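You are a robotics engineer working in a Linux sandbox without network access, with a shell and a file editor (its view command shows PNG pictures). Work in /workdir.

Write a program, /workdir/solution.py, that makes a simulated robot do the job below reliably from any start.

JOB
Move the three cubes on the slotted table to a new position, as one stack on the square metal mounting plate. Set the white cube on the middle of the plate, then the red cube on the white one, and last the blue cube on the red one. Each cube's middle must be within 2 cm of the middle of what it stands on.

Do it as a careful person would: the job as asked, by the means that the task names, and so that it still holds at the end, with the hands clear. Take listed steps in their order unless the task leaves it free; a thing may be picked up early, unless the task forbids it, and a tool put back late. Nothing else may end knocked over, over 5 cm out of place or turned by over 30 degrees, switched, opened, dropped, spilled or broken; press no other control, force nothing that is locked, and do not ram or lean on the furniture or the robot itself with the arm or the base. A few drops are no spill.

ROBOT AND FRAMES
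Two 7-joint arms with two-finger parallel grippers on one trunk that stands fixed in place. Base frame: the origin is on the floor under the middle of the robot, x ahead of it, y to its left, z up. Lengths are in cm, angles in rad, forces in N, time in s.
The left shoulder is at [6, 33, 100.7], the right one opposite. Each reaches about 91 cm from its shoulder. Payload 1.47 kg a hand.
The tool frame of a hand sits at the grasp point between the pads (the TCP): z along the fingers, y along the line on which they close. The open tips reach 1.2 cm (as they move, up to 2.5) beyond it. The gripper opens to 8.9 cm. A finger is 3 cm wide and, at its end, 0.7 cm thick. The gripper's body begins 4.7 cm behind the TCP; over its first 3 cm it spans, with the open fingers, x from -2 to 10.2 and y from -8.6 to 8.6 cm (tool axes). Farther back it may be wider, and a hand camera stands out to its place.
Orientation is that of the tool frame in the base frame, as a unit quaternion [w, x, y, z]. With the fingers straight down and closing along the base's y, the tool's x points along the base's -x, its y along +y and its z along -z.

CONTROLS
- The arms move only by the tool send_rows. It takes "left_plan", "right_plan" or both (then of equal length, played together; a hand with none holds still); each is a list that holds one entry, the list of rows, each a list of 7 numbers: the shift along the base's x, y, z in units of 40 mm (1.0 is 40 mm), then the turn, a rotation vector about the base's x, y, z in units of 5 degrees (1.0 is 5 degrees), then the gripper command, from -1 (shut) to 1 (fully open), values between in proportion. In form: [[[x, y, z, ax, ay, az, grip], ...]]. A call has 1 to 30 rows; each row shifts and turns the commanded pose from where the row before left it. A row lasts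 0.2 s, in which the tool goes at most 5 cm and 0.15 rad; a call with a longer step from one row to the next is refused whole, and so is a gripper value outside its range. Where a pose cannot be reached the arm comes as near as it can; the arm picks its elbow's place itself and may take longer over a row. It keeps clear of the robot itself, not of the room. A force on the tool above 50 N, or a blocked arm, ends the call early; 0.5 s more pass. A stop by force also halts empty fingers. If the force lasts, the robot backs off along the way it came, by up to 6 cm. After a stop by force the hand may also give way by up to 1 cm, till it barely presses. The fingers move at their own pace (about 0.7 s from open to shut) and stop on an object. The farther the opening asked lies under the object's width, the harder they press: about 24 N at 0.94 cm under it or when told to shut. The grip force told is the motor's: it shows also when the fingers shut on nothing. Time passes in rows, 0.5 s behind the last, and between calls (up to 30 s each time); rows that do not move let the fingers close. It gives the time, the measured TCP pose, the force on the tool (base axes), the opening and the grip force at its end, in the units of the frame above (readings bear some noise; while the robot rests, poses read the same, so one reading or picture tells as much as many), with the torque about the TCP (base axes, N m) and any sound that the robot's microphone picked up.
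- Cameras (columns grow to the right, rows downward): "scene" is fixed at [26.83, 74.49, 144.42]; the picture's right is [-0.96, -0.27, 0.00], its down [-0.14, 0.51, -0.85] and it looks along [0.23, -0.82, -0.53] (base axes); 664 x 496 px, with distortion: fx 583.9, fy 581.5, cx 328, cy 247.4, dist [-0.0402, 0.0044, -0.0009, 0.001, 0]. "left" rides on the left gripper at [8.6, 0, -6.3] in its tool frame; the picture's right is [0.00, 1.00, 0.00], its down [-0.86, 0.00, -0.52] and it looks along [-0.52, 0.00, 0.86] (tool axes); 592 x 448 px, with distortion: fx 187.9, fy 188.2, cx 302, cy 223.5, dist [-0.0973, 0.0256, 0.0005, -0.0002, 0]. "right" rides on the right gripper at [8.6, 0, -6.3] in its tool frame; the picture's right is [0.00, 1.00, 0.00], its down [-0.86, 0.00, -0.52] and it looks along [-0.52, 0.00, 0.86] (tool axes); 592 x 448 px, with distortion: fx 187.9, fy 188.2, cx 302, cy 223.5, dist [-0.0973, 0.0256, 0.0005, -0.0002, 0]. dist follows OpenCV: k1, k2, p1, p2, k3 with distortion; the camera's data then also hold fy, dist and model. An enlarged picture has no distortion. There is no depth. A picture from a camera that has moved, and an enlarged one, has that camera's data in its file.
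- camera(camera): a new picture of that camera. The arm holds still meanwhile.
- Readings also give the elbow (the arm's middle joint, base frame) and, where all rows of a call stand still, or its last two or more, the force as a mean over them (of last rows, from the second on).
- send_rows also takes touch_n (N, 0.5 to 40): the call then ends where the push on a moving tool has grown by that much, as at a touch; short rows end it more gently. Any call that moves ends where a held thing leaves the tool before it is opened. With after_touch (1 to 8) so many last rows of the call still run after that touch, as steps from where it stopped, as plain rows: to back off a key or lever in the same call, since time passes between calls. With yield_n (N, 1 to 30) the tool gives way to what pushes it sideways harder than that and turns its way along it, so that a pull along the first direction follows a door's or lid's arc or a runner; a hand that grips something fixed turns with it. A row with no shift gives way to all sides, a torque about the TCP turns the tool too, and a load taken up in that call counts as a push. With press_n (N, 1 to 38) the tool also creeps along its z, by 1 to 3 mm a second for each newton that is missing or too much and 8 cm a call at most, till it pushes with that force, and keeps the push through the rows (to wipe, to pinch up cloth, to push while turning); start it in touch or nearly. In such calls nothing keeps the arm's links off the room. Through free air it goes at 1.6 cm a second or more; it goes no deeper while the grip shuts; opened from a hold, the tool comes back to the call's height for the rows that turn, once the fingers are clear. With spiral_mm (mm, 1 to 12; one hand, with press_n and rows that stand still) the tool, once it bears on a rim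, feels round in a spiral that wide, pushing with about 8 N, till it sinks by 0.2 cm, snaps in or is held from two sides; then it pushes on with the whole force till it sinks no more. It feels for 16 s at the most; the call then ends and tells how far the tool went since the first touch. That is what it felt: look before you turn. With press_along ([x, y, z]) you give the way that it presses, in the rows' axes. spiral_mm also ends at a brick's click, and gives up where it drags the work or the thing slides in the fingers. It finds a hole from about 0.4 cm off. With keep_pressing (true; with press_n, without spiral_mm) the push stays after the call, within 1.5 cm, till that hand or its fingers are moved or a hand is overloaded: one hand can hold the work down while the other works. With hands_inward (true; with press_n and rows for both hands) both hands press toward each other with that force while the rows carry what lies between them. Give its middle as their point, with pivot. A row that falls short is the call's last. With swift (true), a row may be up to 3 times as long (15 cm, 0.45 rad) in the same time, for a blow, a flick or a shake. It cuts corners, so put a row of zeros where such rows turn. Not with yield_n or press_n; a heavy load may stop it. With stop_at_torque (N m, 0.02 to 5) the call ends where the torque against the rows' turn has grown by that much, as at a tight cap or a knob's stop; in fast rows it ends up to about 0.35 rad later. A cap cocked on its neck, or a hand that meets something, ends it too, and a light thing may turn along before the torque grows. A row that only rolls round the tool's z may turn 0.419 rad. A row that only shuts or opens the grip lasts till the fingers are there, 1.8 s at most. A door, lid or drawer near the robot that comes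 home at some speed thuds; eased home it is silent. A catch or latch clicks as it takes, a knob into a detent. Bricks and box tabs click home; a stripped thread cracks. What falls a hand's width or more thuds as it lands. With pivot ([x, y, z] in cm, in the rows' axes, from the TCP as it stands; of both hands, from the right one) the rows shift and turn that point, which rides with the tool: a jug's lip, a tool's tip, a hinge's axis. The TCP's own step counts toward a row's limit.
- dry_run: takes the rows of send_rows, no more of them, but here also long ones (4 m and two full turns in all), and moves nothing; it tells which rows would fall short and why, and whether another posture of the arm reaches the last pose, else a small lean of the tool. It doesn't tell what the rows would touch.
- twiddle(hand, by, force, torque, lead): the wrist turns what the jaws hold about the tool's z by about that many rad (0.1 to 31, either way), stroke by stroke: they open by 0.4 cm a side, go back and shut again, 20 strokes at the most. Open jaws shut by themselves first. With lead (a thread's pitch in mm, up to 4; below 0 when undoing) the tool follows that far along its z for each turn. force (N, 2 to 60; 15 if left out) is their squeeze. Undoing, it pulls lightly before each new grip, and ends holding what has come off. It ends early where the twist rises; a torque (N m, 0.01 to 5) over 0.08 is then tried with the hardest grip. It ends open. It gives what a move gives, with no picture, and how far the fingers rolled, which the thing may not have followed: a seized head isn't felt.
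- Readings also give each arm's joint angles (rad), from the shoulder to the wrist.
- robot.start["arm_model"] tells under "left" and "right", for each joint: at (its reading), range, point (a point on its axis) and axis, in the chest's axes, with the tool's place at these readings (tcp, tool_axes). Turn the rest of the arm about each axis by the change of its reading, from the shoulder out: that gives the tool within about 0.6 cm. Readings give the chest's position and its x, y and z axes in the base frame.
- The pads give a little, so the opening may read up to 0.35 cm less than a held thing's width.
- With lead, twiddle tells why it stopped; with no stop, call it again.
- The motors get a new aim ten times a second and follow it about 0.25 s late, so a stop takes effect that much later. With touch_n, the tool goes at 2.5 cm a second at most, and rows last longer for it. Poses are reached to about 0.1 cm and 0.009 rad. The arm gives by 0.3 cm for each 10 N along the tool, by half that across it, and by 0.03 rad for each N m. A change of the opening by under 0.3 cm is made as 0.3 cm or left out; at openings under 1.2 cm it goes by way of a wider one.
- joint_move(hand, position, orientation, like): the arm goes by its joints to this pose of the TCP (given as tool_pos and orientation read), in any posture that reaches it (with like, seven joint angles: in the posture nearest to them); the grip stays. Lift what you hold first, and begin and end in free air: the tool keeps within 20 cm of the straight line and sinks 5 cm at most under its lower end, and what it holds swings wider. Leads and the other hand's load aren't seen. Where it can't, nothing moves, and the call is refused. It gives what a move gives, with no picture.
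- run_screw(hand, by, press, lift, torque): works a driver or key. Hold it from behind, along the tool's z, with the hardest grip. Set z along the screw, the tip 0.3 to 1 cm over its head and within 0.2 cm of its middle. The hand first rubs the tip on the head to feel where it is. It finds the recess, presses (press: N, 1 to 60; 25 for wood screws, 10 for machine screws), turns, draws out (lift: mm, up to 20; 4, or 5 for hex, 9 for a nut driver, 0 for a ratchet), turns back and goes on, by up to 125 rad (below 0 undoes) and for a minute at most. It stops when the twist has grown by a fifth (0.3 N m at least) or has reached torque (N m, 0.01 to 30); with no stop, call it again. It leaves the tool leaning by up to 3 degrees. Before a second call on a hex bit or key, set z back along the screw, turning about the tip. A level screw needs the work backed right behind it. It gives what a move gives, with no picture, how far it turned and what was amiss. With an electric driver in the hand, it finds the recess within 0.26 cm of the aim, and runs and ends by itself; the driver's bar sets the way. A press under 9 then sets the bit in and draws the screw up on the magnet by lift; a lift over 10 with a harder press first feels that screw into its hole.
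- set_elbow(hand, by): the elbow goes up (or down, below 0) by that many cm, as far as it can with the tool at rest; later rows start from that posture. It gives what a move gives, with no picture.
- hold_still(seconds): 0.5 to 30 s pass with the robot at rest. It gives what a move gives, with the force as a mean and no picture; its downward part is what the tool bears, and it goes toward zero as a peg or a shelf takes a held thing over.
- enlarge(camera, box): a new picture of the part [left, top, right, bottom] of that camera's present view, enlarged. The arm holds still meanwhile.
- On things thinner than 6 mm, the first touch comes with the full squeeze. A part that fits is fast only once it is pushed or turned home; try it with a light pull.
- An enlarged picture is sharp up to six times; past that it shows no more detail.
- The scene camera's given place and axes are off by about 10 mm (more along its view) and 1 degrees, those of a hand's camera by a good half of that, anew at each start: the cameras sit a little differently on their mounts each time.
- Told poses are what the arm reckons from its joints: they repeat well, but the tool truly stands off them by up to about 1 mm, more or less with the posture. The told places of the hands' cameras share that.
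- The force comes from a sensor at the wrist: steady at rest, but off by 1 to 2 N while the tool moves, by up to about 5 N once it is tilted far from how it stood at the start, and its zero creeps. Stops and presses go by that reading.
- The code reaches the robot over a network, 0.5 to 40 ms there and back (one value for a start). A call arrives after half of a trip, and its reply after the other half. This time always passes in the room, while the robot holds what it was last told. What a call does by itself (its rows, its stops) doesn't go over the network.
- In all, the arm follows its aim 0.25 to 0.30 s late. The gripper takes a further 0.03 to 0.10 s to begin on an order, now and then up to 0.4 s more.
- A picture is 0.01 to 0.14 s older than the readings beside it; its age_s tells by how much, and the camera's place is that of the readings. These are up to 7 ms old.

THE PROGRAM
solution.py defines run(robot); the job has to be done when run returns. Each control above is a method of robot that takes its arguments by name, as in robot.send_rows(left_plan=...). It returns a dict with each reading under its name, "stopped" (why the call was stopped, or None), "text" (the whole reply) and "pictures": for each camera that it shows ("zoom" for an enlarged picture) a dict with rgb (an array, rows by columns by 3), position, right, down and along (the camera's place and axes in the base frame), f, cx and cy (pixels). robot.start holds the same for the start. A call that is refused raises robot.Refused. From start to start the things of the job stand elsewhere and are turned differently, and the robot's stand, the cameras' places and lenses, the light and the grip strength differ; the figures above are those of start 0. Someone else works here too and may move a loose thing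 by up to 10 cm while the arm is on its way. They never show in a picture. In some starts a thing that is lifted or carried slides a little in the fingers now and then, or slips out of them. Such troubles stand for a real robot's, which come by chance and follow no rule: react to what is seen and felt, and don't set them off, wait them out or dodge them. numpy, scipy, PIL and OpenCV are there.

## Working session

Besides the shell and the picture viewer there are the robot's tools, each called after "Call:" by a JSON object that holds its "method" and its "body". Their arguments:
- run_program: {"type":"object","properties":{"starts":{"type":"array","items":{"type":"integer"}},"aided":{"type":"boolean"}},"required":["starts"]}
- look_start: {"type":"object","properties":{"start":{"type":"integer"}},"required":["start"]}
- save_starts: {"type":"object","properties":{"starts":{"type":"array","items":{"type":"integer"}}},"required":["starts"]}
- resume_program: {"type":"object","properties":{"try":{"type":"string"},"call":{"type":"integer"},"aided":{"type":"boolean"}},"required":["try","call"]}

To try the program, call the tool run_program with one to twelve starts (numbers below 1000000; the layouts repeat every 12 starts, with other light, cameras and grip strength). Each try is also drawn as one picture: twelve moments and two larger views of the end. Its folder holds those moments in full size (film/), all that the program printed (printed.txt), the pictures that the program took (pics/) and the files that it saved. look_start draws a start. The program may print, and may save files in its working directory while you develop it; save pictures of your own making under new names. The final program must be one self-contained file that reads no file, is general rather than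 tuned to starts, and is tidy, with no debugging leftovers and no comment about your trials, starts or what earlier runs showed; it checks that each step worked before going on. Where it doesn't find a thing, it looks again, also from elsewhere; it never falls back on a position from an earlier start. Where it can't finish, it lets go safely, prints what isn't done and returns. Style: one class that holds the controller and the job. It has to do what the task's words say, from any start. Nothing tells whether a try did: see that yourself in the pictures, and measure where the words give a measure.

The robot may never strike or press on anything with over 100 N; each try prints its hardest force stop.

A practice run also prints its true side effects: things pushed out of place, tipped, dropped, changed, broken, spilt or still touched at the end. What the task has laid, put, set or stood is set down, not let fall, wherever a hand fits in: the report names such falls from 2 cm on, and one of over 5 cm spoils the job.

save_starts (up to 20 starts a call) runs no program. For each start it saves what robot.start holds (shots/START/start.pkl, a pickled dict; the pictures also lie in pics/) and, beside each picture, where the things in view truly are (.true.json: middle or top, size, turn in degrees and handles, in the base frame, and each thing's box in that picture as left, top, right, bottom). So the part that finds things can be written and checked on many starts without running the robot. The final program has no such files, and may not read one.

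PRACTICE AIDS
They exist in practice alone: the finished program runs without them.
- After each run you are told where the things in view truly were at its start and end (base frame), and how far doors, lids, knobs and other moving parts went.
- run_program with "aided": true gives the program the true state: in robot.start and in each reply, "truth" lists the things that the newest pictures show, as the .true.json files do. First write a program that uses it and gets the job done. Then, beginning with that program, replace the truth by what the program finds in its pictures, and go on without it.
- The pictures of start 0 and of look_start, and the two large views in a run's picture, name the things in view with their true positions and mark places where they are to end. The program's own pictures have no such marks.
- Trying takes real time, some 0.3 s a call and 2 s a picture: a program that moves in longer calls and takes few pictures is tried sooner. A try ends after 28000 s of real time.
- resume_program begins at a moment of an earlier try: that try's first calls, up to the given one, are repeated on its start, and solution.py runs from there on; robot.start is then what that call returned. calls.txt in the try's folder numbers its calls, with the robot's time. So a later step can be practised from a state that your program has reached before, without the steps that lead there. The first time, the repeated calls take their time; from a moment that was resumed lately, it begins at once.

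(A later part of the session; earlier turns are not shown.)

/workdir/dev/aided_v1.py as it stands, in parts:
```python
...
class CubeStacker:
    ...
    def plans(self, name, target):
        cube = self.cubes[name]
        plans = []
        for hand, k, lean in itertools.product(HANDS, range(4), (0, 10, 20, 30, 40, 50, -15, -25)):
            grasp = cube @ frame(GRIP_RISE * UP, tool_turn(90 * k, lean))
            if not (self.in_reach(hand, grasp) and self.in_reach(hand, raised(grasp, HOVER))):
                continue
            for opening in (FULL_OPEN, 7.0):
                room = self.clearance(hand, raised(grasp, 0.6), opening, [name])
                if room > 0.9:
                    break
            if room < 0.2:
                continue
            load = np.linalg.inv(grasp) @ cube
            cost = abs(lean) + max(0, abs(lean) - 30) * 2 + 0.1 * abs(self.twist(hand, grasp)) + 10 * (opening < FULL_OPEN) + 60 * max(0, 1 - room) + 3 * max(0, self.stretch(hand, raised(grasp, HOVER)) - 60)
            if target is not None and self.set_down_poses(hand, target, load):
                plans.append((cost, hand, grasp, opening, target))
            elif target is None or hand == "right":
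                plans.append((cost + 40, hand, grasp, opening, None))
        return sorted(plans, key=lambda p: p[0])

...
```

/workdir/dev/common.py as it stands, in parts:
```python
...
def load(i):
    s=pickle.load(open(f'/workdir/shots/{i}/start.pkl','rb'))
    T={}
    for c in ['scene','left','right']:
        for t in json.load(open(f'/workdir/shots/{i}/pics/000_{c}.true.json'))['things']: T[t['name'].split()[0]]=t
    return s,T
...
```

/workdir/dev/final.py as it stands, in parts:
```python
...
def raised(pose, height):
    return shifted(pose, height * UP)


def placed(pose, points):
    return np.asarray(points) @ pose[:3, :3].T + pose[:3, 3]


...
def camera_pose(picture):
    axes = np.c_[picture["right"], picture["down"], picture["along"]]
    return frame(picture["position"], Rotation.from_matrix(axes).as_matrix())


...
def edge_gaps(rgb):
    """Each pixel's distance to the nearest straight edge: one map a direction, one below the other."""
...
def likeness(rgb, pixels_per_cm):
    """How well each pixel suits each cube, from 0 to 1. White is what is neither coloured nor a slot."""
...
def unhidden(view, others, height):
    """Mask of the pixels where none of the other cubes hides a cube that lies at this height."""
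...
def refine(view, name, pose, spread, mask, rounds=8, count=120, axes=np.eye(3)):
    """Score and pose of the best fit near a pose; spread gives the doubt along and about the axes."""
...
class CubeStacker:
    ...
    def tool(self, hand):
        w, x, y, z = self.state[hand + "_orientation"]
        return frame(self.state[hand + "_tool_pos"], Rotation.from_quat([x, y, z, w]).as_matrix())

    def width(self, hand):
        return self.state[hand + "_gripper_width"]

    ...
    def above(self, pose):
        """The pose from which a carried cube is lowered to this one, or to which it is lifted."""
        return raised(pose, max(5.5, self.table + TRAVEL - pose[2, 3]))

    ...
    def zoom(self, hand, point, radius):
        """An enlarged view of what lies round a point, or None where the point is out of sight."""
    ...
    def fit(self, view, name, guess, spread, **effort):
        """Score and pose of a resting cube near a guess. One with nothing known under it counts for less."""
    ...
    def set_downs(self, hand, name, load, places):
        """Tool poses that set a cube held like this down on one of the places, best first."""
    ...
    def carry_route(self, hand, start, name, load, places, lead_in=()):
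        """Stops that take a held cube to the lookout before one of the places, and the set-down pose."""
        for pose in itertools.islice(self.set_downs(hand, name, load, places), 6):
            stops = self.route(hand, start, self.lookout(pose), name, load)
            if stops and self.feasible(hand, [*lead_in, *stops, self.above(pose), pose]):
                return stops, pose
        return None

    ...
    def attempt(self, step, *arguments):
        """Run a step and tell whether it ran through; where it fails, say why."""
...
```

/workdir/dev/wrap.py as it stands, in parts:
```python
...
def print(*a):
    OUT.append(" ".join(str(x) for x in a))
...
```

```bash
cd /workdir; sed -n 470,940p dev/final.py
```

```text
        self.set_opening(hand, max(self.opening[hand], NARROW))
        if self.clearance(hand, self.tool(hand), OPEN) < 3:
            self.move(hand, self.above(self.tool(hand)))
        self.set_opening(hand, OPEN)

    def park(self, hand):
        """Take an empty hand to the robot's side, out of the other one's way."""
        side = np.sign(self.shoulder[hand][1])
        goal = frame(self.shoulder[hand] + [30, 20 * side, 10], tool_turn(20 * side, 0))
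        if distance(self.tool(hand), goal) > 2:
            stops = self.route(hand, self.tool(hand), goal)
            if not stops:
                raise RuntimeError(f"the {hand} hand has no free way back")
            self.move(hand, *stops)

    def make_room_for(self, hand):
        self.park(HANDS[1 - HANDS.index(hand)])

    def aim_camera(self, hand, point, away, twist, lean):
        """Look at a point from a distance, as near to this twist and lean as can be; tell if it worked."""
        self.make_room_for(hand)
        stances = itertools.product(range(-120, 121, 15), range(-10, 51, 10))
        for turn, tilt in sorted(stances, key=lambda s: abs(s[0] - twist) + 2 * abs(s[1] - lean))[:50]:
            pose = frame(turn=tool_turn(self.bearing(hand, point) + turn, tilt))
            pose[:3, 3] = point - placed(pose @ self.mount[hand], [0, -0.1 * away, away])
            if self.in_reach(hand, pose) and self.clearance(hand, pose, OPEN) > 2.5:
                stops = self.route(hand, self.tool(hand), pose)
                if stops and self.feasible(hand, stops):
                    self.move(hand, *stops)
                    return True
        return False

    # ------------------------------------------------------------ seeing

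    def view(self, camera, picture):
        """A picture without distortion, with its camera's calibrated pose."""
        rgb, f, cx, cy = (picture[key] for key in ("rgb", "f", "cx", "cy"))
        if picture.get("dist") is not None:
            lens, ideal = (np.array([[f, 0, cx], [0, fy, cy], [0, 0, 1]]) for fy in (picture["fy"], f))
            rgb = cv2.undistort(rgb, lens, np.array(picture["dist"], float), None, ideal)
        return {"rgb": rgb, "f": f, "centre": np.array([cx, cy]), "pose": camera_pose(picture) @ self.correction[camera]}

    def zoom(self, hand, point, radius):
        """An enlarged view of what lies round a point, or None where the point is out of sight."""
        lens = self.robot.start["pictures"][hand]
        local = placed(np.linalg.inv(self.tool(hand) @ self.mount[hand]), point)
        if np.abs(local[:2]).max() > 1.4 * local[2]:
            return None
        slope = local[:2] / local[2]
        bent = slope * np.polyval([lens["dist"][1], lens["dist"][0], 1], slope @ slope)
        middle, half = lens["f"] * bent + [lens["cx"], lens["cy"]], lens["f"] * radius / local[2]
        box = np.clip([middle - half, middle + half], 0, lens["rgb"].shape[1::-1])
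        if np.min(box[1] - box[0]) < 20:
            return None
        view = self.view(hand, self.robot.enlarge(camera=hand, box=box.astype(int).ravel().tolist())["pictures"]["zoom"])
        return {**view, "gaps": edge_gaps(view["rgb"]), "likeness": likeness(view["rgb"], view["f"] / local[2])}

    def first_views(self):
        """The views at the start, then new ones with the hands elsewhere at their present height."""
        yield [self.view(camera, picture) for camera, picture in self.robot.start["pictures"].items()]
        for (ahead, out), hand in itertools.product(((36, 8), (44, 0), (44, -15)), HANDS):
            x, y, _ = self.shoulder[hand]
            height = self.robot.start[hand + "_tool_pos"][2]
            self.move(hand, frame([x + ahead, y + out * np.sign(y), height], tool_turn(0, 20)))
            yield [self.view(camera, self.robot.camera(camera=camera)["pictures"][camera]) for camera in (hand, "scene")]

    def sight_plate(self, hand, away, twist, lean):
        """Look at the plate from one side. Gives its rough pose and the sighting of its holes, or None."""
        middle = self.plate[:3, 3]
        view = self.aim_camera(hand, middle, away, twist, lean) and self.zoom(hand, middle, away / 2)
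        plate = find_plate([view], middle[:2], 14, middle[2] + np.arange(-4.5, 5, 1.5), 0.1) if view else None
        if plate is None:
            return None
        plate = aligned(plate, self.plate)
        holes, pixels = find_holes(view, plate)
        return (plate, (view, holes, pixels)) if len(holes) >= 4 else None

    def locate_plate(self):
        """Find the plate from afar, and make sure of it in a view from straight above."""
        for views in self.first_views():
            self.plate = find_plate(views, np.array([60, 0]), 55, np.arange(70, 100, 2.5), 0.2)
            if self.plate is None:
                continue
            away = max(30, self.tool(self.near_hand)[2, 3] + 8 - self.plate[2, 3])
            for twist in (0, 60):
                seen = self.sight_plate(self.near_hand, away, twist, 30)
                if seen:
                    self.plate, _ = fit_plate([seen[1]], seen[0], doubt=10)
                    return
        self.plate = None
        raise RuntimeError("the mounting plate was not found")

    def calibrate(self, hand, stances, needed, doubt):
        """Measure the plate and this hand's camera mount together, from several sides."""
        sightings = []
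        for stance in stances:
            seen = self.sight_plate(hand, *stance)
            if seen:
                sightings.append(seen[1])
            if len(sightings) == needed:
                break
        if sightings:
            self.plate, self.correction[hand] = fit_plate(sightings, self.plate, doubt)

    def ground(self, points):
        """Heights of the middle of a cube that stands on the table or the plate at these points."""
        on_plate = np.abs(placed(np.linalg.inv(self.plate), points)[..., :2]).max(axis=-1) < PLATE_HALF[0]
        return np.where(on_plate, self.plate[2, 3], self.table) + SIZE / 2

    def mask(self, view, name, height):
        others = [cube for other, cube in self.cubes.items() if other != name and other not in self.doubted]
        return unhidden(view, others, height)

    def fit(self, view, name, guess, spread, **effort):
        """Score and pose of a resting cube near a guess. One with nothing known under it counts for less."""
        score, pose = refine(view, name, guess, spread, self.mask(view, name, guess[2, 3]), **effort)
        tops = [self.table, self.plate[2, 3]]
        tops += [cube[2, 3] + SIZE / 2 for other, cube in self.cubes.items()
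                 if other != name and distance(cube, pose, 2) < SIZE]
        gap = np.abs(placed(pose, CORNERS)[:, 2].min() - np.array(tops)).min()
        return score * (1 if gap < 0.8 else 0.72), aligned(pose, np.eye(4))

    def search(self, view, name, point, half, count):
        """The best upright fits of a cube round a point, on the ground or on a pile, as scores and poses."""
        ticks = np.linspace(-half, half, int(2.2 * half) + 1)
        grid = point + np.array(list(itertools.product(ticks, ticks, [0])))
        grid[:, 2] = self.ground(grid)
        scores, poses = [], []
        for level in SIZE * np.arange(len(ORDER)):
            points = grid + level * UP
            points = points[sample(view["likeness"][name], project(view, points)[:, None])[:, 0] > 0.3]
            mask = self.mask(view, name, self.plate[2, 3] + level + SIZE / 2 - 1)
            for yaw in range(0, 90, 15) if len(points) else ():
                poses.append(np.tile(frame(turn=about("z", yaw)), (len(points), 1, 1)))
                poses[-1][:, :3, 3] = points
                scores.append(match(view, name, poses[-1], 0.4, mask))
        if not poses:
            return []
        scores, poses, fits = np.concatenate(scores), np.concatenate(poses), []
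        while len(fits) < count and scores.max() > LIKELY:
            seed = poses[scores.argmax()]
            scores[np.linalg.norm(poses[:, :3, 3] - seed[:3, 3], axis=1) < 1.7] = 0
            fits.append(self.fit(view, name, seed, [0.5, 0.5, 0.1, 0, 0, 6]))
        return sorted(fits, key=lambda fit: -fit[0])

    def measure(self, hand, name, guess):
        """Fit a cube near a guess in a close view, upright or else tilted; tell whether it is there."""
        view = self.zoom(hand, guess[:3, 3], 8)
        if not view:
            return False
        fits = self.search(view, name, guess[:3, 3], 4, 4) + [self.fit(view, name, guess, [0.3, 0.3, 0.2, 0, 0, 3])]
        score, pose = max(fits, key=lambda fit: fit[0])
        if score < 0.8:
            tilted = self.fit(view, name, pose, [0.8, 0.8, 0.6, 12, 12, 8], rounds=20, count=400)
            if tilted[0] - 0.1 > score:
                score, pose = tilted[0] - 0.1, tilted[1]
        trusted = name in self.cubes and not (name in self.doubted and name in self.unplaced())
        if score < (CONFIRMED if trusted and distance(pose, self.cubes[name]) < 1 else DISCOVERED[name]):
            return False
        self.cubes[name] = pose
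        self.doubted.discard(name)
        return True

    def scan(self, hand, names, point, radius):
        """Look for these cubes round a point, the highest first; gives the names of those seen."""
        seen, overview = [], None
        for name in sorted(names, key=lambda name: -self.cubes.get(name, self.plate)[2, 3]):
            known = self.cubes.get(name)
            found = known is not None and distance(known, frame(point), 2) < radius and self.measure(hand, name, known)
            if not found:
                overview = overview or self.zoom(hand, point, radius)
                fits = self.search(overview, name, point, radius + 5, 10)[:3] if overview else []
                found = any(score > LIKELY and self.measure(hand, name, pose) for score, pose in fits)
            if found:
                seen.append(name)
        return seen

    def neighbours(self, name, pose):
        """The other cubes on the table that are near enough to a pose to have been pushed into the way."""
        return [other for other, cube in self.cubes.items()
                if other != name and cube[2, 3] < self.table + SIZE / 2 + 1 and distance(cube, pose, 2) < 20]

    def survey(self):
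        """See every cube anew, from one place after another, beginning where they were last known."""
        self.doubted, self.surveyed = set(ORDER), False
        for twist in itertools.islice(self.survey_twists, 2):
            if not self.doubted:
                break
            stations = [(self.near_hand, self.plate[:3, 3] + 1.5 * SIZE * UP, 26, side - twist / 2, -10)
                        for side in (-90, 90)]
            stations += [(HANDS[y < 10], np.array([x, y, self.table]), 34, twist, 25)
                         for x, y in itertools.product((34, 54, 74), (-16, 5, 26, 47, 68))]
            while stations and self.doubted:
                hints = [self.cubes.get(name, frame([54, -8, 0])) for name in self.doubted]
                gaps = [min(distance(hint, frame(station[1]), 2) for hint in hints) for station in stations]
                hand, point, *stance = stations.pop(np.argmin(gaps))
                if self.aim_camera(hand, point, *stance):
                    self.scan(hand, list(self.doubted), point, 22)
        self.cubes = {name: cube for name, cube in self.cubes.items() if name not in self.doubted}
        self.surveyed = True

    def check_load(self):
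        """Make sure that the cube is still held, and see how it sits in the fingers now."""
        hand, name, load = self.held
        if abs(self.width(hand) - SIZE) > 0.6:
            raise RuntimeError(f"the {name} cube has slipped from the fingers")
        tool = self.tool(hand)
        view = self.zoom(hand, placed(tool, load[:3, 3]), 6)
        mask = unhidden(view, [], 0)
        score, cube = max((refine(view, name, raised(tool @ load, -sag), [0.5, 0.15, 0.5, 1, 5, 1], mask,
                                  rounds=12, count=250, axes=tool[:3, :3]) for sag in (0, 1.2)), key=lambda fit: fit[0])
        if score > CONFIRMED:
            self.held = hand, name, np.linalg.inv(tool) @ cube
        self.cubes[name] = tool @ self.held[2]
        return score > CONFIRMED

    # ------------------------------------------------------------ planning

    def place_of(self, name):
        """Where this cube belongs: on the plate's middle, or on the cube before it."""
        level = ORDER.index(name)
        return raised(self.cubes[ORDER[level - 1]], SIZE) if level else raised(self.plate, SIZE / 2)

    def unplaced(self):
        """The cubes from the first one on that is not known to stand in its place."""
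        for level, name in enumerate(ORDER):
            if name not in self.cubes or distance(self.cubes[name], self.place_of(name)) > TOLERANCE:
                return ORDER[level:]
        return ()

    def next_transfer(self):
        """The cube to move next, and whether it goes onto the stack or just out of the way."""
        name, *later = self.unplaced()
        later = [other for other in later if other in self.cubes]
        place = self.place_of(name)
        in_the_way = [other for other in later if distance(self.cubes[other], place, 2) < 8]
        if not self.grasps(name, place):
            in_the_way += [other for other in later if distance(self.cubes[other], self.cubes[name], 2) < 10]
        wanted = self.cubes[(in_the_way + [name])[0]]
        pile = [other for other in [name] + later if distance(self.cubes[other], wanted, 2) < 4.5]
        top = max(pile, key=lambda other: self.cubes[other][2, 3])
        return top, top == name and not in_the_way

    def free_spots(self, name):
        """Poses on the table that both hands reach, clear of the plate and the other cubes, best first."""
        spots = []
        for x, y in itertools.product((38, 44, 50, 56), (-14, -8, -2, 4, 10)):
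            point = np.array([x, y, self.table + SIZE / 2])
            spot = frame(point, about("z", self.bearing(self.near_hand, point)))
            room = min([14] + [distance(cube, spot, 2) for other, cube in self.cubes.items() if other != name])
            if room > 9 and np.abs(placed(np.linalg.inv(self.plate), point)[:2]).max() > PLATE_HALF[0] + 6:
                spots.append((np.hypot(x - 48, y) - 3 * room, spot))
        return [spot for _, spot in sorted(spots, key=lambda entry: entry[0])]

    def set_downs(self, hand, name, load, places):
        """Tool poses that set a cube held like this down on one of the places, best first."""
        for place in places:
            poses = [place @ frame(turn=about("z", 90 * k)) @ np.linalg.inv(load) for k in range(4)]
            for pose in sorted(poses, key=lambda pose: abs(self.twist(hand, pose))):
                if (self.in_reach(hand, pose, self.above(pose), self.lookout(pose))
                        and self.finger_room(hand, pose, name)[1] > 0.2):
                    yield pose

    def grasps(self, name, place):
        """Ways to take a cube, best first: hand, tool pose and whether it gets to the place at one go."""
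        cube, options = self.cubes[name], []
        for hand, quarter, lean in itertools.product(HANDS, range(4), (0, 10, 20, 30, 40, 50, -15, -25)):
            grasp = cube @ frame(GRIP_RISE * UP, tool_turn(90 * quarter, lean))
            if not self.in_reach(hand, grasp, raised(grasp, HOVER)):
                continue
            opening, gap = self.finger_room(hand, grasp, name)
            if gap < 0.2:
                continue
            direct = place is not None and any(True for _ in self.set_downs(hand, name, np.linalg.inv(grasp) @ cube, [place]))
            cost = (abs(lean) + 2 * max(0, abs(lean) - 30) + 0.1 * abs(self.twist(hand, grasp))
                    + 3 * max(0, self.stretch(hand, raised(grasp, HOVER)) - 60)
                    + 10 * (opening < OPEN) + 60 * max(0, 1 - gap) + 60 * (not direct))
            options.append((cost, hand, grasp, direct))
        return [option[1:] for option in sorted(options, key=lambda option: option[0])]

    def carry_route(self, hand, start, name, load, places, lead_in=()):
        """Stops that take a held cube to the lookout before one of the places, and the set-down pose."""
        for pose in itertools.islice(self.set_downs(hand, name, load, places), 6):
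            stops = self.route(hand, start, self.lookout(pose), name, load)
            if stops and self.feasible(hand, [*lead_in, *stops, self.above(pose), pose]):
                return stops, pose
        return None

    # ------------------------------------------------------------ the job

    def approach(self, name, place):
        """Hover over a cube with the best grasp whose whole way is free. Gives that grasp."""
        for hand, grasp, direct in self.grasps(name, place)[:12]:
            self.make_room_for(hand)
            stops = self.route(hand, self.tool(hand), raised(grasp, HOVER))
            load, places = np.linalg.inv(grasp) @ self.cubes[name], [place] if direct else self.free_spots(name)
            if stops and self.carry_route(hand, self.above(grasp), name, load, places, [*stops, grasp, self.above(grasp)]):
                self.move(hand, *stops)
                return hand, grasp
        raise RuntimeError(f"there is no way to take the {name} cube")

    def pick_up(self, name, place):
        """Take a cube in a way that suits the place, following it if it has been moved."""
        for _ in range(4):
            expected = self.cubes[name]
            hand, grasp = self.approach(name, place)
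            if name not in self.scan(hand, [name] + self.neighbours(name, expected), expected[:3, 3], 15):
                raise RuntimeError(f"the {name} cube is not where it was")
            cube = aligned(self.cubes[name], expected)
            grasp = cube @ np.linalg.inv(expected) @ grasp
            opening, gap = self.finger_room(hand, grasp, name)
            if distance(cube, expected) < 1 and turn_between(cube, expected) < 6 and gap > 0.1:
                break
        else:
            raise RuntimeError(f"the {name} cube does not stay in one place")

        self.set_opening(hand, opening)
        self.move(hand, raised(grasp, HOVER - 1))
        if self.lower(hand, grasp, 0.5):
            raise RuntimeError(f"the hand met something on its way down to the {name} cube")
        if not self.measure(hand, name, cube) or distance(self.cubes[name], cube) > 0.9:
            raise RuntimeError(f"the {name} cube is not between the fingers")
        self.set_opening(hand, 0)
        if abs(self.width(hand) - SIZE) > 0.5:
            raise RuntimeError(f"the fingers did not close on the {name} cube")
        load = np.linalg.inv(self.tool(hand)) @ self.cubes[name]
        load[1, 3] = 0
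        self.held = hand, name, load
        self.move(hand, self.above(grasp))

    def check_place(self, name, pose, on_stack):
        """From the lookout, see that the place is free and sound. Gives the pose that the cube is to take."""
        hand, _, load = self.held
        place = pose @ load
        below = ORDER[:ORDER.index(name)] if on_stack else ()
        self.scan(hand, self.neighbours(name, place), place[:3, 3], 15)
        if below:
            if not self.measure(hand, below[-1], self.cubes[below[-1]]) or below[-1] in self.unplaced():
                raise RuntimeError(f"the {below[-1]} cube is no longer in its place")
            place = aligned(self.place_of(name), place)
        if self.clearance(hand, raised(place @ np.linalg.inv(load), 1.5), NARROW, name, load) < 0.6:
            raise RuntimeError(f"the place for the {name} cube is not free")
        return place

    def put_down(self, on_stack):
        """Carry the held cube to the stack if asked and in reach, else to a free spot; set it down by touch."""
        self.check_load()
        hand, name, load = self.held
        way = on_stack and self.carry_route(hand, self.tool(hand), name, load, [self.place_of(name)])
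        on_stack = bool(way)
        way = way or self.carry_route(hand, self.tool(hand), name, load, self.free_spots(name))
        if not way:
            raise RuntimeError(f"there is no way to set the {name} cube down")
        self.move(hand, *way[0])
        self.cubes[name] = self.tool(hand) @ load
        place = self.check_place(name, way[1], on_stack)
        self.move(hand, self.above(place @ np.linalg.inv(load)))
        for _ in range(4):
            self.check_load()
            pose = place @ np.linalg.inv(self.held[2])
            touched = self.lower(hand, raised(pose, 1.5), 0.5) or self.lower(hand, raised(pose, -1), 0.2)
            seen = self.check_load()
            height = self.cubes[name][2, 3] - place[2, 3]
            if touched and distance(self.cubes[name], place, 2) < 0.6 and abs(height) < (0.6 if seen else 1.5):
                break
            self.move(hand, raised(self.tool(hand), 2.5))
        else:
            raise RuntimeError(f"the {name} cube does not come to rest in its place")
        self.release()
        if not self.measure(hand, name, self.cubes[name]):
            raise RuntimeError(f"the {name} cube is not seen where it was set down")

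    def release(self):
        """Open the fingers round the cube that now stands, and go up from it."""
        hand, name, load = self.held
        self.cubes[name] = self.tool(hand) @ load
        self.set_opening(hand, self.finger_room(hand, self.tool(hand), name)[0])
        self.held = None
        self.withdraw(hand)

    def let_go(self):
        """Give a cube up: set it down right below the hand, or note where it must have fallen."""
        hand, name, load = self.held
        middle = placed(self.tool(hand), load[:3, 3])
        rest = frame([*middle[:2], self.ground(middle)])
        if self.width(hand) > 1:
            self.lower(hand, raised(self.tool(hand), rest[2, 3] - middle[2] - 1), 0.3)
            self.release()
        else:
            self.cubes[name], self.held = rest, None

    def clear_hands(self):
        """Leave both hands empty and above the cubes, whatever a failed step has left behind."""
        if self.held:
            self.state = self.robot.hold_still(seconds=1)
            self.attempt(self.put_down, False)
        if self.held:
            self.let_go()
        for hand in HANDS:
            self.withdraw(hand)

    def prepare(self):
        """Find the plate and calibrate both hand cameras on it."""
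        self.locate_plate()
        near, far = sorted(HANDS, key=lambda hand: hand != self.near_hand)
        self.calibrate(near, [(22, -75, 0), (22, 0, 35), (22, 75, 0), (25, -40, 20), (25, 40, 20)], 3, doubt=10)
        self.calibrate(far, [(28, 0, 50), (30, -60, 30), (30, 60, 30), (32, -30, 40)], 2, doubt=0.05)

    def build(self):
        """See where everything is, then move cubes till the stack stands or the next one is missing."""
        self.clear_hands()
        self.survey()
        for _ in range(8):
            left = self.unplaced()
            if not left or left[0] not in self.cubes:
                return
            self.surveyed = False
            name, on_stack = self.next_transfer()
            self.pick_up(name, self.place_of(name) if on_stack else None)
            self.put_down(on_stack)

    def attempt(self, step, *arguments):
        """Run a step and tell whether it ran through; where it fails, say why."""
        try:
            step(*arguments)
            return True
        except (RuntimeError, self.robot.Refused) as reason:
            print(f"Setback: {reason}")
            return False

    def run(self):
        """Build in rounds, till a survey finds nothing left to move; then take the hands away and report."""
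        if not any(self.attempt(self.prepare) for _ in range(2)):
            print("Not done: the plate could not be measured, so no cube was moved.")
            return
        for _ in range(ROUNDS):
            if self.attempt(self.build) and self.surveyed:
                break
        self.attempt(self.clear_hands)
        for hand in HANDS:
            self.attempt(self.park, hand)
        if self.unplaced():
            print("Not done: these cubes are not in their places:", ", ".join(self.unplaced()))
        elif not self.surveyed:
            print("Not done: the cubes are stacked, but the last check of the stack is missing.")
        else:
            offsets = (f"{name} {distance(self.cubes[name], self.place_of(name), 2):.1f} cm" for name in ORDER)
            print("The stack stands. Off the middle of what they stand on:", ", ".join(offsets))


def run(robot):
    CubeStacker(robot).run()
```

```bash
cd /workdir/dev; cat mk.sh; echo ----; cat wrap.py; echo ----; cat faults.py; ls ../runs | tail; awk 'length>120{print FILENAME": "FNR": "length}' final.py
```

```text
#!/bin/bash
# usage: mk.sh [KINDS NF]
cd /workdir/dev
python - "$@" <<'P'
import sys
s=open('final.py').read(); w=open('wrap.py').read()
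if len(sys.argv)>1:
    w=w.replace('    #FAULTS\n',open('faults.py').read()).replace('OUT = []',f'OUT = []; KINDS={sys.argv[1].split(",")}; NF={sys.argv[2]}; ROUNDS = 14')
open('../solution.py','w').write(s+w); compile(s+w,'x','exec')
P
----


# ======================= dev harness
import builtins, pickle, time
OUT = []
def print(*a):
    OUT.append(" ".join(str(x) for x in a))
np.set_printoptions(precision=2, suppress=True, linewidth=200)
_refine = refine
LAST = []
def refine(*a, **k):
    r = _refine(*a, **k)
    if "axes" in k: LAST.append((round(float(r[0]), 2), 12))
    return r

class Spy:
    def __init__(self, robot):
        self.r = robot; self.start = robot.start; self.Refused = robot.Refused; self.truth = {}; self.n = 0; self.pics = []
        self.take(robot.start)
    def take(self, reply):
        for t in reply.get("truth", []):
            self.truth[t["name"].split()[0]] = t
    def __getattr__(self, name):
        def call(**k):
            reply = getattr(self.r, name)(**k); self.n += 1; self.take(reply)
            if name == "dry_run" and "short" in reply["text"]: print("      dry:", reply["text"][:160])
            if reply.get("stopped") and "as much as was asked" not in reply["stopped"]: print("      stopped:", reply["stopped"])
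            return reply
        return call

class Dev(CubeStacker):
    log = []
    def err(self, name):
        t = self.robot.truth.get(name)
        if not t: return "?"
        c = aligned(self.cubes[name], np.eye(4))
        return f"err {c[:3,3]-t['centre']} yaw {wrapped(np.degrees(np.arctan2(c[1,0],c[0,0]))-t['yaw'],90):.1f} tilt {np.degrees(np.arccos(min(1,c[2,2]))):.1f}/{t.get('tilt')}"
    def fit(self, *a, **k):
        r = super().fit(*a, **k); LAST.append((round(float(r[0]), 2), k.get("rounds", 8))); return r
    def zoom(self, hand, point, radius):
        v = super().zoom(hand, point, radius)
        if v: self.last_view = {k: v[k] for k in ("rgb", "f", "centre", "pose")}
        return v
    def measure(self, hand, name, guess):
        LAST.clear(); before = dict(self.cubes); doubted = set(self.doubted); self.last_view = None
        r = super().measure(hand, name, guess)
        import inspect; who = [f.function for f in inspect.stack()[1:5] if f.function in ("survey", "pick_up", "check_place", "put_down")][0]
        who += "/scan" if inspect.stack()[1].function in ("scan", "<genexpr>") else ""
        t = self.robot.truth.get(name)
        off = np.linalg.norm(guess[:3, 3] - t["centre"]) if t else -1
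        print(f"   #{self.robot.n} measure {who} {hand} {name} {'ok' if r else 'NO'} off {off:.1f}", [s for s, n in LAST if n == 8], [s for s, n in LAST if n != 8], self.err(name) if r else "")
        self.log.append(dict(kind="measure", n=self.robot.n, who=who, name=name, guess=guess, view=self.last_view, cubes=before, doubted=doubted, plate=self.plate, truth=dict(self.robot.truth), ok=r, tool=self.tool(hand)))
        return r
    def check_load(self):
        LAST.clear(); held = self.held; r = super().check_load()
        print(f"   #{self.robot.n} load {self.held[1]} {'ok' if r else 'NO'}", [s for s, n in LAST], self.held[2][:3, 3], self.err(self.held[1]))
        self.log.append(dict(kind="load", n=self.robot.n, held=held, view=self.last_view, truth=dict(self.robot.truth), ok=r, tool=self.tool(held[0])))
        return r
    def aim_camera(self, hand, point, *stance):
        r = super().aim_camera(hand, point, *stance)
        print(f" #{self.robot.n} t={self.state['time_s']} aim", hand, point, stance, r, self.state[hand + "_tool_pos"], "twist", round(self.twist(hand, self.tool(hand))))
        return r
    def sight_plate(self, *a):
        r = super().sight_plate(*a); print("    holes", r and len(r[1][1])); return r
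    def calibrate(self, hand, *a, **k):
        t = self.robot.truth.get("mounting"); e0 = self.plate[:3, 3] - t["top"] if t else None
        super().calibrate(hand, *a, **k)
        print("  plate", e0, "->", self.plate[:3, 3] - t["top"] if t else self.plate[:3, 3], self.correction[hand][:3, 3])
    def approach(self, name, place):
        hand, grasp = r = super().approach(name, place)
        print(f"#{self.robot.n} t={self.state['time_s']} approach", name, hand, "lean", round(np.degrees(np.arcsin(grasp[2, 0]))), "twist", round(self.twist(hand, grasp)), grasp[:3, 3])
        return r
    def survey(self):
        print(f"#{self.robot.n} t={self.state['time_s']} survey"); super().survey()
    #FAULTS

def run(robot):
    job = Dev(Spy(robot)); t = time.process_time()
    try:
        job.run()
    finally:
        print("time", job.state["time_s"], "cpu", round(time.process_time() - t), "calls", job.robot.n)
        open("out.txt", "w").write("\n".join(OUT) + "\n")
        pickle.dump(job.log, open("log.pkl", "wb"))
        builtins.print("\n".join(l for l in OUT if l.startswith(("Setback", "The stack", "Not done", "time", "FAULT"))))
----
    # ---- fault injection
    def setup(self):
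        self.rng = np.random.default_rng(int(self.robot.start["pictures"]["scene"]["rgb"].sum()))
        self.todo = {}
        for name in ORDER:
            self.todo[name] = list(self.rng.choice(KINDS, NF, replace=False))
        print("FAULT plan", {k: [str(x) for x in v] for k, v in self.todo.items()})
    def due(self, name, kind):
        if not hasattr(self, "todo"): self.setup()
        if self.todo[name][:1] == [kind]:
            self.todo[name].pop(0); print("FAULT", kind, name, "at call", self.robot.n); return True
    def pick_up(self, name, place):
        if self.due(name, "moved"):
            a = self.rng.uniform(0, 2 * np.pi); r = self.rng.uniform(2, 10)
            self.cubes[name] = shifted(self.cubes[name], [r * np.cos(a), r * np.sin(a), 0]) @ frame(turn=about("z", self.rng.uniform(-20, 20)))
        super().pick_up(name, place)
    def slip(self, hand):
        self.set_opening(hand, 7.5); self.state = self.robot.hold_still(seconds=0.5); self.set_opening(hand, 0)
        raise RuntimeError("injected slip")
    def put_down(self, on_stack):
        hand, name, load = self.held
        if on_stack and self.width(hand) > 4:
            way = self.carry_route(hand, self.tool(hand), name, load, [self.place_of(name)])
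            if way and self.due(name, "drop"):
                poses = self.path(hand, self.tool(hand), way[0] + [self.above(way[1])])
                k = self.rng.integers(1, len(poses))
                self.send(hand, self.rows(hand, poses[:k + 1])[:-1] + [self.rows(hand, poses[:k + 1])[-1][:6] + [0.6]]); self.opening[hand] = 7
                self.slip(hand)
            if way and self.due(name, "onstack"):
                a = self.rng.uniform(0, 2 * np.pi); r = self.rng.uniform(1.5, 4.5)
                self.move(hand, *way[0]); self.move(hand, shifted(self.above(way[1]), [r * np.cos(a), r * np.sin(a), 0])); self.slip(hand)
            if way and self.due(name, "edge"):
                spot = frame([self.plate[0, 3] + self.rng.uniform(-6, 2), self.plate[1, 3] - 9.8 - self.rng.uniform(0.4, 1.5), self.plate[2, 3] + 3], about("z", self.rng.uniform(-45, 45)))
                w = self.carry_route(hand, self.tool(hand), name, load, [spot])
                if w:
                    self.move(hand, *w[0], self.above(w[1]), w[1]); self.set_opening(hand, OPEN); self.move(hand, self.above(w[1])); self.slip(hand)
        super().put_down(on_stack)
    def check_place(self, name, pose, on_stack):
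        place = super().check_place(name, pose, on_stack)
        if on_stack and self.due(name, "offset"):
            a = self.rng.uniform(0, 2 * np.pi); place = shifted(place, [1.8 * np.cos(a), 1.8 * np.sin(a), 0])
        return place
008_start24
008_start25
008_start27
008_start28
008_start29
008_start30
008_start31
008_start32
008_start33
008_start34
final.py: 510: 121
final.py: 524: 121
final.py: 534: 121
final.py: 743: 126
final.py: 766: 123
```

```bash
cd /workdir/dev; cp final.py final_v1.py; python - <<'P'
s=open('final.py').read()
def rep(a,b):
    global s
    assert s.count(a)==1,(s.count(a),a)
    s=s.replace(a,b)
rep('''        return {"rgb": rgb, "f": f, "centre": np.array([cx, cy]), "pose": camera_pose(picture) @ self.correction[camera]}
''','''        pose = camera_pose(picture) @ self.correction[camera]
        return {"rgb": rgb, "f": f, "centre": np.array([cx, cy]), "pose": pose}
''')
rep('''        view = self.view(hand, self.robot.enlarge(camera=hand, box=box.astype(int).ravel().tolist())["pictures"]["zoom"])
''','''        reply = self.robot.enlarge(camera=hand, box=box.astype(int).ravel().tolist())
        view = self.view(hand, reply["pictures"]["zoom"])
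''')
rep('''            yield [self.view(camera, self.robot.camera(camera=camera)["pictures"][camera]) for camera in (hand, "scene")]
''','''            yield [self.view(name, self.robot.camera(camera=name)["pictures"][name]) for name in (hand, "scene")]
''')
rep('''            direct = place is not None and any(True for _ in self.set_downs(hand, name, np.linalg.inv(grasp) @ cube, [place]))
''','''            load = np.linalg.inv(grasp) @ cube
            direct = place is not None and any(True for _ in self.set_downs(hand, name, load, [place]))
''')
rep('''            if stops and self.carry_route(hand, self.above(grasp), name, load, places, [*stops, grasp, self.above(grasp)]):
''','''            lifted = self.above(grasp)
            if stops and self.carry_route(hand, lifted, name, load, places, [*stops, grasp, lifted]):
''')
rep('''        view = self.zoom(hand, placed(tool, load[:3, 3]), 6)
        mask = unhidden(view, [], 0)
        score, cube = max((refine(view, name, raised(tool @ load, -sag), [0.5, 0.15, 0.5, 1, 5, 1], mask,
                                  rounds=12, count=250, axes=tool[:3, :3]) for sag in (0, 1.2)), key=lambda fit: fit[0])
''','''        view = self.zoom(hand, placed(tool, load[:3, 3]), 6)
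        if not view:
            raise RuntimeError(f"the {name} cube is out of the {hand} camera's sight")
        fits = [refine(view, name, tool @ raised(load, slide), [0.5, 0.15, 0.5, 1, 5, 1], unhidden(view, [], 0),
                       rounds=12, count=250, axes=tool[:3, :3]) for slide in (0, 1, 2)]
        score, cube = max(fits, key=lambda fit: fit[0])
''')
rep('''            self.state = self.robot.hold_still(seconds=1)
            self.attempt(self.put_down, False)
        if self.held:
''','''            self.state = self.robot.hold_still(seconds=1)
            if self.width(self.held[0]) > 1:
                self.attempt(self.put_down, False)
        if self.held:
''')
open('final.py','w').write(s)
P
awk 'length>120{print FILENAME": "FNR": "length}' final.py; cat t_meas.py | head -60
```

```text
import sys,glob,pickle,collections
from final import *
from multiprocessing import Pool
cv2.setNumThreads(1)
def one(f):
    out=[]
    for e in pickle.load(open(f,'rb')):
        if e['view'] is None or e['kind']!='measure': continue
        if len(sys.argv)>2 and e['name']!=sys.argv[2]: continue
        j=object.__new__(CubeStacker); j.plate=e['plate']; j.cubes=dict(e['cubes']); j.doubted=set(e['doubted'])
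        v=dict(e['view']); g=e['guess']; name=e['name']
        d=placed(np.linalg.inv(v['pose']),g[:3,3])[2]
        v.update(gaps=edge_gaps(v['rgb']),likeness=likeness(v['rgb'],v['f']/d))
        fits=j.search(v,name,g[:3,3],4,4); fits.append(j.fit(v,name,g,[.3,.3,.2,0,0,3]))
        T=np.array(e['truth'][name]['centre']); true=np.linalg.norm(g[:3,3]-T)<2
        tag=f.split('/')[-2]+':'+str(e['n']); who=e['who']+('' if e['who']!='survey/scan' else ' stack' if T[2]>88.5 else ' table')
        sc,p=max(fits,key=lambda x:x[0])
        if true:
            out.append(((who,name,True),round(float(sc),2),tag))
            if np.linalg.norm(p[:3,3]-T)>.8: out.append((('wrong',name,False),round(float(sc),2),tag))
            o=[s for s,q in fits if np.linalg.norm(q[:3,3]-T)>1.2]
            if o: out.append((('near',name,False),round(float(max(o)),2),tag))
        else:
            out.append((('false',name,False),round(float(sc),2),tag))
            t=j.fit(v,name,p,[.8,.8,.6,12,12,8],rounds=20,count=400)
            out.append((('tilt',name,False),round(float(t[0]),2),tag))
    return out
if __name__=='__main__':
    S=collections.defaultdict(list)
    for o in Pool(2).map(one,sorted(glob.glob(f'/workdir/runs/{sys.argv[1]}_*/log.pkl')),1):
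        for k,s,t in o: S[k].append((s,t))
    for k in sorted(S):
        v=sorted(S[k],reverse=not k[2]); print(k,len(v),'med',v[len(v)//2][0],v[:4])
```

```bash
cd /workdir/dev; cat > t_load.py <<'P'
import sys,glob,pickle,collections
from final import *
from multiprocessing import Pool
cv2.setNumThreads(1)
def one(f):
    out=[]
    for e in pickle.load(open(f,'rb')):
        if e['view'] is None or e['kind']!='load': continue
        hand,name,load=e['held']; tool=e['tool']; v=dict(e['view'])
        T=np.array(e['truth'][name]['centre'])
        tl=placed(np.linalg.inv(tool),T)
        if tl[2]<1.3 and len(sys.argv)<3: continue
        d=placed(np.linalg.inv(v['pose']),placed(tool,load[:3,3]))[2]
        v.update(gaps=edge_gaps(v['rgb']),likeness=likeness(v['rgb'],v['f']/d))
        base=load.copy(); base[2,3]=0.7
        fits=[refine(v,name,tool@raised(base,s),[0.5,0.15,0.5,1,5,1],unhidden(v,[],0),rounds=12,count=250,axes=tool[:3,:3]) for s in (0,1,2)]
        sc,c=max(fits,key=lambda f:f[0])
        out.append(f"{f.split('/')[-2]}:{e['n']} {name} true load {tl.round(2)} lean {np.degrees(np.arcsin(tool[2,0])):.0f} scores {[round(float(s),2) for s,_ in fits]} err {(c[:3,3]-T).round(2)}")
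    return out
if __name__=='__main__':
    for o in Pool(2).map(one,sorted(glob.glob(f'/workdir/runs/{sys.argv[1]}_*/log.pkl')),1):
        for l in o: print(l)
P
time python t_load.py '00[678]'
```

```text
007_start13:99 red true load [ 0.06 -0.01  2.86] lean -1 scores [0.89, 0.89, 0.89] err [-0.12 -0.06 -0.19]
007_start13:102 red true load [ 0.03 -0.01  2.82] lean -1 scores [0.85, 0.85, 0.85] err [-0.12 -0.08 -0.21]
007_start13:122 blue true load [-0.6  -0.    1.42] lean 15 scores [0.96, 0.96, 0.96] err [-0.03 -0.01 -0.27]
007_start15:86 blue true load [-0.01 -0.06  1.8 ] lean -1 scores [0.9, 0.9, 0.9] err [ 0.02 -0.08 -0.29]
007_start15:89 blue true load [-0.02 -0.02  1.89] lean 0 scores [0.89, 0.89, 0.89] err [ 0.01 -0.07 -0.22]
007_start36:81 white true load [-0.06  0.08  1.31] lean -1 scores [0.81, 0.81, 0.81] err [ 0.08  0.04 -0.04]
008_start13:146 blue true load [0.08 0.07 1.77] lean -0 scores [0.82, 0.82, 0.82] err [-0.13  0.04 -0.25]
008_start13:149 blue true load [0.09 0.07 1.77] lean 1 scores [0.8, 0.79, 0.79] err [-0.15  0.07 -0.23]
008_start31:101 red true load [-0.03  0.11  1.35] lean -0 scores [0.8, 0.8, 0.8] err [0.06 0.17 0.15]
008_start33:135 red true load [-0.14  0.04  1.83] lean 1 scores [0.79, 0.79, 0.79] err [-0.06  0.1  -0.24]
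008_start33:138 red true load [-0.15  0.04  1.84] lean -1 scores [0.88, 0.88, 0.88] err [-0.04  0.08 -0.21]
real	0m3.466s
user	0m4.566s
sys	0m0.805s
```

```bash
cd /workdir/dev; sed -i 's/for slide in (0, 1, 2)\]/for slide in (0, 1.5)]/' final.py; ls ../runs/007_start13 ../runs/007_start13/film; cat ../runs/007_start13/out.txt | head -70
```

```text
../runs/007_start13:
calls.txt
film
film.png
log.pkl
out.txt
pics
printed.txt
solution.py

../runs/007_start13/film:
00_0s.png
01_14s.png
02_28s.png
03_50s.png
04_63s.png
05_74s.png
06_87s.png
07_100s.png
08_113s.png
09_138s.png
10_154s.png
11_164s.png
 #3 t=13.9 aim left [62.4 21.  90. ] (np.float64(32.68000000000001), 0, 30) True [55.6, 22.41, 112.94] twist 0
    holes 5
 #6 t=17.6 aim left [60.96 19.34 85.18] (22, -75, 0) True [60.95, 18.58, 98.94] twist -74
    holes 5
 #9 t=21.1 aim left [60.96 19.34 85.18] (22, 0, 35) True [55.06, 20.74, 97.49] twist 0
    holes 5
 #12 t=24.6 aim left [60.96 19.34 85.18] (22, 75, 0) True [61.46, 20.16, 98.95] twist 74
    holes 5
  plate [-0.54 -0.56 -1.32] -> [-0.03 -0.06 -0.19] [-0.31 -0.47 -1.21]
 #16 t=31.9 aim right [61.47 19.84 86.31] (28, 0, 50) True [52.56, 11.23, 101.26] twist 0
    holes 5
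 #19 t=34.8 aim right [61.47 19.84 86.31] (30, -60, 30) True [54.73, 19.91, 106.67] twist -49
    holes 5
  plate [-0.03 -0.06 -0.19] -> [-0.05 -0.05 -0.18] [-0.52  0.12  0.6 ]
#20 t=34.8 survey
 #22 t=37.8 aim right [ 54.   -16.    84.82] (34, 0, 25) True [51.39, -17.01, 109.86] twist 0
   #24 measure survey/scan right white ok off 0.1 [0.99, 0.33, 0.44, 0.29, 0.99] [] err [-0.03 -0.15 -0.21] yaw 0.7 tilt 0.0/0
   #25 measure survey/scan right red NO off 0.5 [0.48, 0.48] [0.49] 
 #27 t=41.1 aim right [54.    5.   84.82] (34, 0, 25) True [51.94, 3.29, 110.08] twist 0
   #29 measure survey/scan right blue ok off 0.4 [0.9, 0.27, 0.9] [] err [-0.01 -0.11 -0.32] yaw 0.0 tilt 0.0/0
   #30 measure survey/scan right red ok off 0.5 [0.95, 0.39, 0.95] [] err [-0.03 -0.24 -0.3 ] yaw 0.4 tilt 0.0/0
#32 t=44.9 approach white right lean 30 twist -30 direct [ 51.47 -27.85  87.99]
   #33 measure pick_up/scan right white ok off 0.3 [0.99, 0.69, 0.59, 0.42, 0.99] [] err [-0.05 -0.1  -0.21] yaw 0.9 tilt 0.0/0
   #36 measure pick_up right white ok off 0.2 [0.95, 0.35, 0.28, 0.47, 0.95] [] err [-0.06 -0.07 -0.25] yaw 0.8 tilt 0.0/0
   #39 load white ok [0.88, 0.88] [-0.38  0.17  0.55] err [-0.09 -0.05 -0.27] yaw 0.4 tilt 2.1/0
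Setback: there is no way to set the white cube down
   #41 load white ok [0.88, 0.88] [-0.33  0.14  0.55] err [-0.01 -0.06 -0.26] yaw 0.0 tilt 0.9/0
   #44 measure check_place/scan right red NO off 0.4 [0.06] [0.13] 
   #47 load white ok [0.93, 0.93] [-0.45  0.12  0.5 ] err [-0.02 -0.07 -0.38] yaw 0.6 tilt 0.9/1
   #50 load white ok [0.88, 0.88] [-0.45  0.14  0.53] err [-0.02 -0.06 -0.43] yaw 0.7 tilt 0.4/0
   #53 measure put_down right white ok off 0.4 [0.92, 0.34, 0.45, 0.3, 0.93] [] err [ 0.01 -0.08 -0.31] yaw 1.0 tilt 0.4/0
#53 t=68.7 survey
 #55 t=71.1 aim right [74.    5.   84.82] (34, 0, 25) True [67.83, 1.5, 109.03] twist 0
   #57 measure survey/scan right white NO off 21.9 [0.48, 0.39, 0.41, 0.51, 0.47] [0.7] 
   #58 measure survey/scan right white NO off 18.0 [0.53, 0.49, 0.35, 0.38, 0.53] [0.69] 
   #59 measure survey/scan right white NO off 20.1 [0.52, 0.39, 0.44, 0.43, 0.4] [0.7] 
   #60 measure survey/scan right blue ok off 0.3 [0.92, 0.2, 0.94] [] err [-0.04 -0.06 -0.55] yaw 0.1 tilt 0.0/0
 #62 t=75.6 aim right [54.    5.   84.82] (34, 0, 25) True [51.83, 3.32, 110.04] twist 0
   #63 measure survey/scan right red ok off 0.4 [0.95, 0.38, 0.95] [] err [-0.08 -0.26 -0.47] yaw 0.6 tilt 0.0/0
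   #64 measure survey/scan right white ok off 0.3 [0.94, 0.2, 0.31, 0.2, 0.94] [] err [ 0.02 -0.24 -0.36] yaw 0.8 tilt 0.4/0
#67 t=84.6 approach white left lean 0 twist 0 direct [50.02 -2.14 87.84]
   #68 measure pick_up/scan left white ok off 0.4 [0.95, 0.35, 0.24, 0.25, 0.95] [] err [ 0.07 -0.06 -0.15] yaw 0.7 tilt 0.0/0
   #69 measure pick_up/scan left red ok off 0.5 [0.71, 0.7] [0.72] err [-0.   -0.07 -0.23] yaw 0.1 tilt 0.0/0
   #72 measure pick_up left white ok off 0.2 [0.74, 0.45, 0.34, 0.31, 0.74] [0.8] err [ 0.   -0.01 -0.18] yaw 0.8 tilt 0.0/0
   #75 load white ok [0.82, 0.82] [-0.14  0.04  0.65] err [-0.08  0.04 -0.14] yaw 0.6 tilt 1.3/1
   #79 load white ok [0.9, 0.9] [-0.12  0.05  1.19] err [ 0.02 -0.   -0.25] yaw 0.7 tilt 1.0/1
   #82 load white ok [0.88, 0.88] [-0.02  0.05  1.14] err [ 0.07 -0.06 -0.17] yaw 0.2 tilt 0.9/0
   #85 measure put_down left white ok off 0.2 [0.82, 0.26, 0.37, 0.45, 0.8] [] err [ 0.09 -0.05 -0.13] yaw -0.3 tilt 0.0/0
#87 t=108.2 approach red left lean 0 twist 3 direct [39.1  -7.87 87.97]
   #88 measure pick_up/scan left red ok off 0.2 [0.97, 0.97] [] err [-0.   -0.06 -0.12] yaw 0.0 tilt 0.0/0
   #91 measure pick_up left red ok off 0.1 [0.87, 0.32, 0.87] [] err [-0.01  0.03 -0.19] yaw -0.5 tilt 0.0/0
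   #94 load red ok [0.95, 0.94] [-0.04  0.02  1.17] err [-0.05  0.04 -0.18] yaw 0.1 tilt 1.2/0
   #97 measure check_place left white ok off 0.2 [0.96, 0.44, 0.22, 0.52, 0.96] [] err [ 0.02 -0.02 -0.08] yaw 0.2 tilt 0.0/0
   #99 load red ok [0.92, 0.92] [-0.06  0.04  3.05] err [-0.13 -0.06 -0.19] yaw 0.1 tilt 0.1/1
   #102 load red ok [0.89, 0.89] [-0.09  0.06  3.03] err [-0.12 -0.08 -0.21] yaw 0.7 tilt 0.5/0
   #105 measure put_down left red ok off 0.2 [0.9, 0.43, 0.44, 0.9, 0.92] [] err [ 0.01 -0.07 -0.02] yaw 0.8 tilt 0.5/0
#107 t=132.7 approach blue left lean 20 twist -40 direct [71.56  2.14 87.65]
   #108 measure pick_up/scan left blue ok off 0.6 [0.97, 0.96] [] err [ 0.01 -0.03 -0.15] yaw -0.0 tilt 0.0/0
   #111 measure pick_up left blue ok off 0.2 [0.87, 0.37, 0.87] [] err [-0.    0.05 -0.21] yaw -0.4 tilt 0.0/0
   #114 load blue ok [0.93, 0.93] [-0.55  0.04  1.25] err [-0.01  0.04 -0.26] yaw 0.7 tilt 4.3/3
   #117 measure check_place left red ok off 0.1 [1.0, 0.5, 0.5, 1.0] [] err [-0.02 -0.08 -0.03] yaw 0.7 tilt 0.5/0
   #119 load blue ok [0.91, 0.93] [-0.65  0.05  1.52] err [-0.03 -0.03 -0.31] yaw 0.7 tilt 0.8/1
   #122 load blue ok [0.98, 0.98] [-0.7   0.01  1.68] err [-0.03 -0.01 -0.27] yaw 0.2 tilt 1.3/2
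   #125 measure put_down left blue ok off 0.2 [0.94, 0.31, 0.45, 0.41, 0.88] [] err [ 0.03 -0.03 -0.18] yaw -0.3 tilt 0.0/0
#125 t=153.9 survey
 #127 t=158.2 aim left [61.45 19.85 93.82] (26, -90.0, -10) True [60.18, 14.44, 110.5] twist -84
   #128 measure survey/scan left blue ok off 0.2 [0.89, 0.41, 0.47, 0.42, 0.89] [] err [ 0.01  0.11 -0.26] yaw -0.2 tilt 0.0/0
   #129 measure survey/scan left red ok off 0.1 [0.4, 0.32, 0.91] [] err [-0.04 -0.05 -0.01] yaw 0.4 tilt 0.5/0
   #130 measure survey/scan left white ok off 0.1 [0.54, 0.31, 0.86] [] err [ 0.05 -0.05 -0.02] yaw -0.2 tilt 0.0/0
The stack stands. Off the middle of what they stand on: white 0.1 cm, red 0.0 cm, blue 0.2 cm
```

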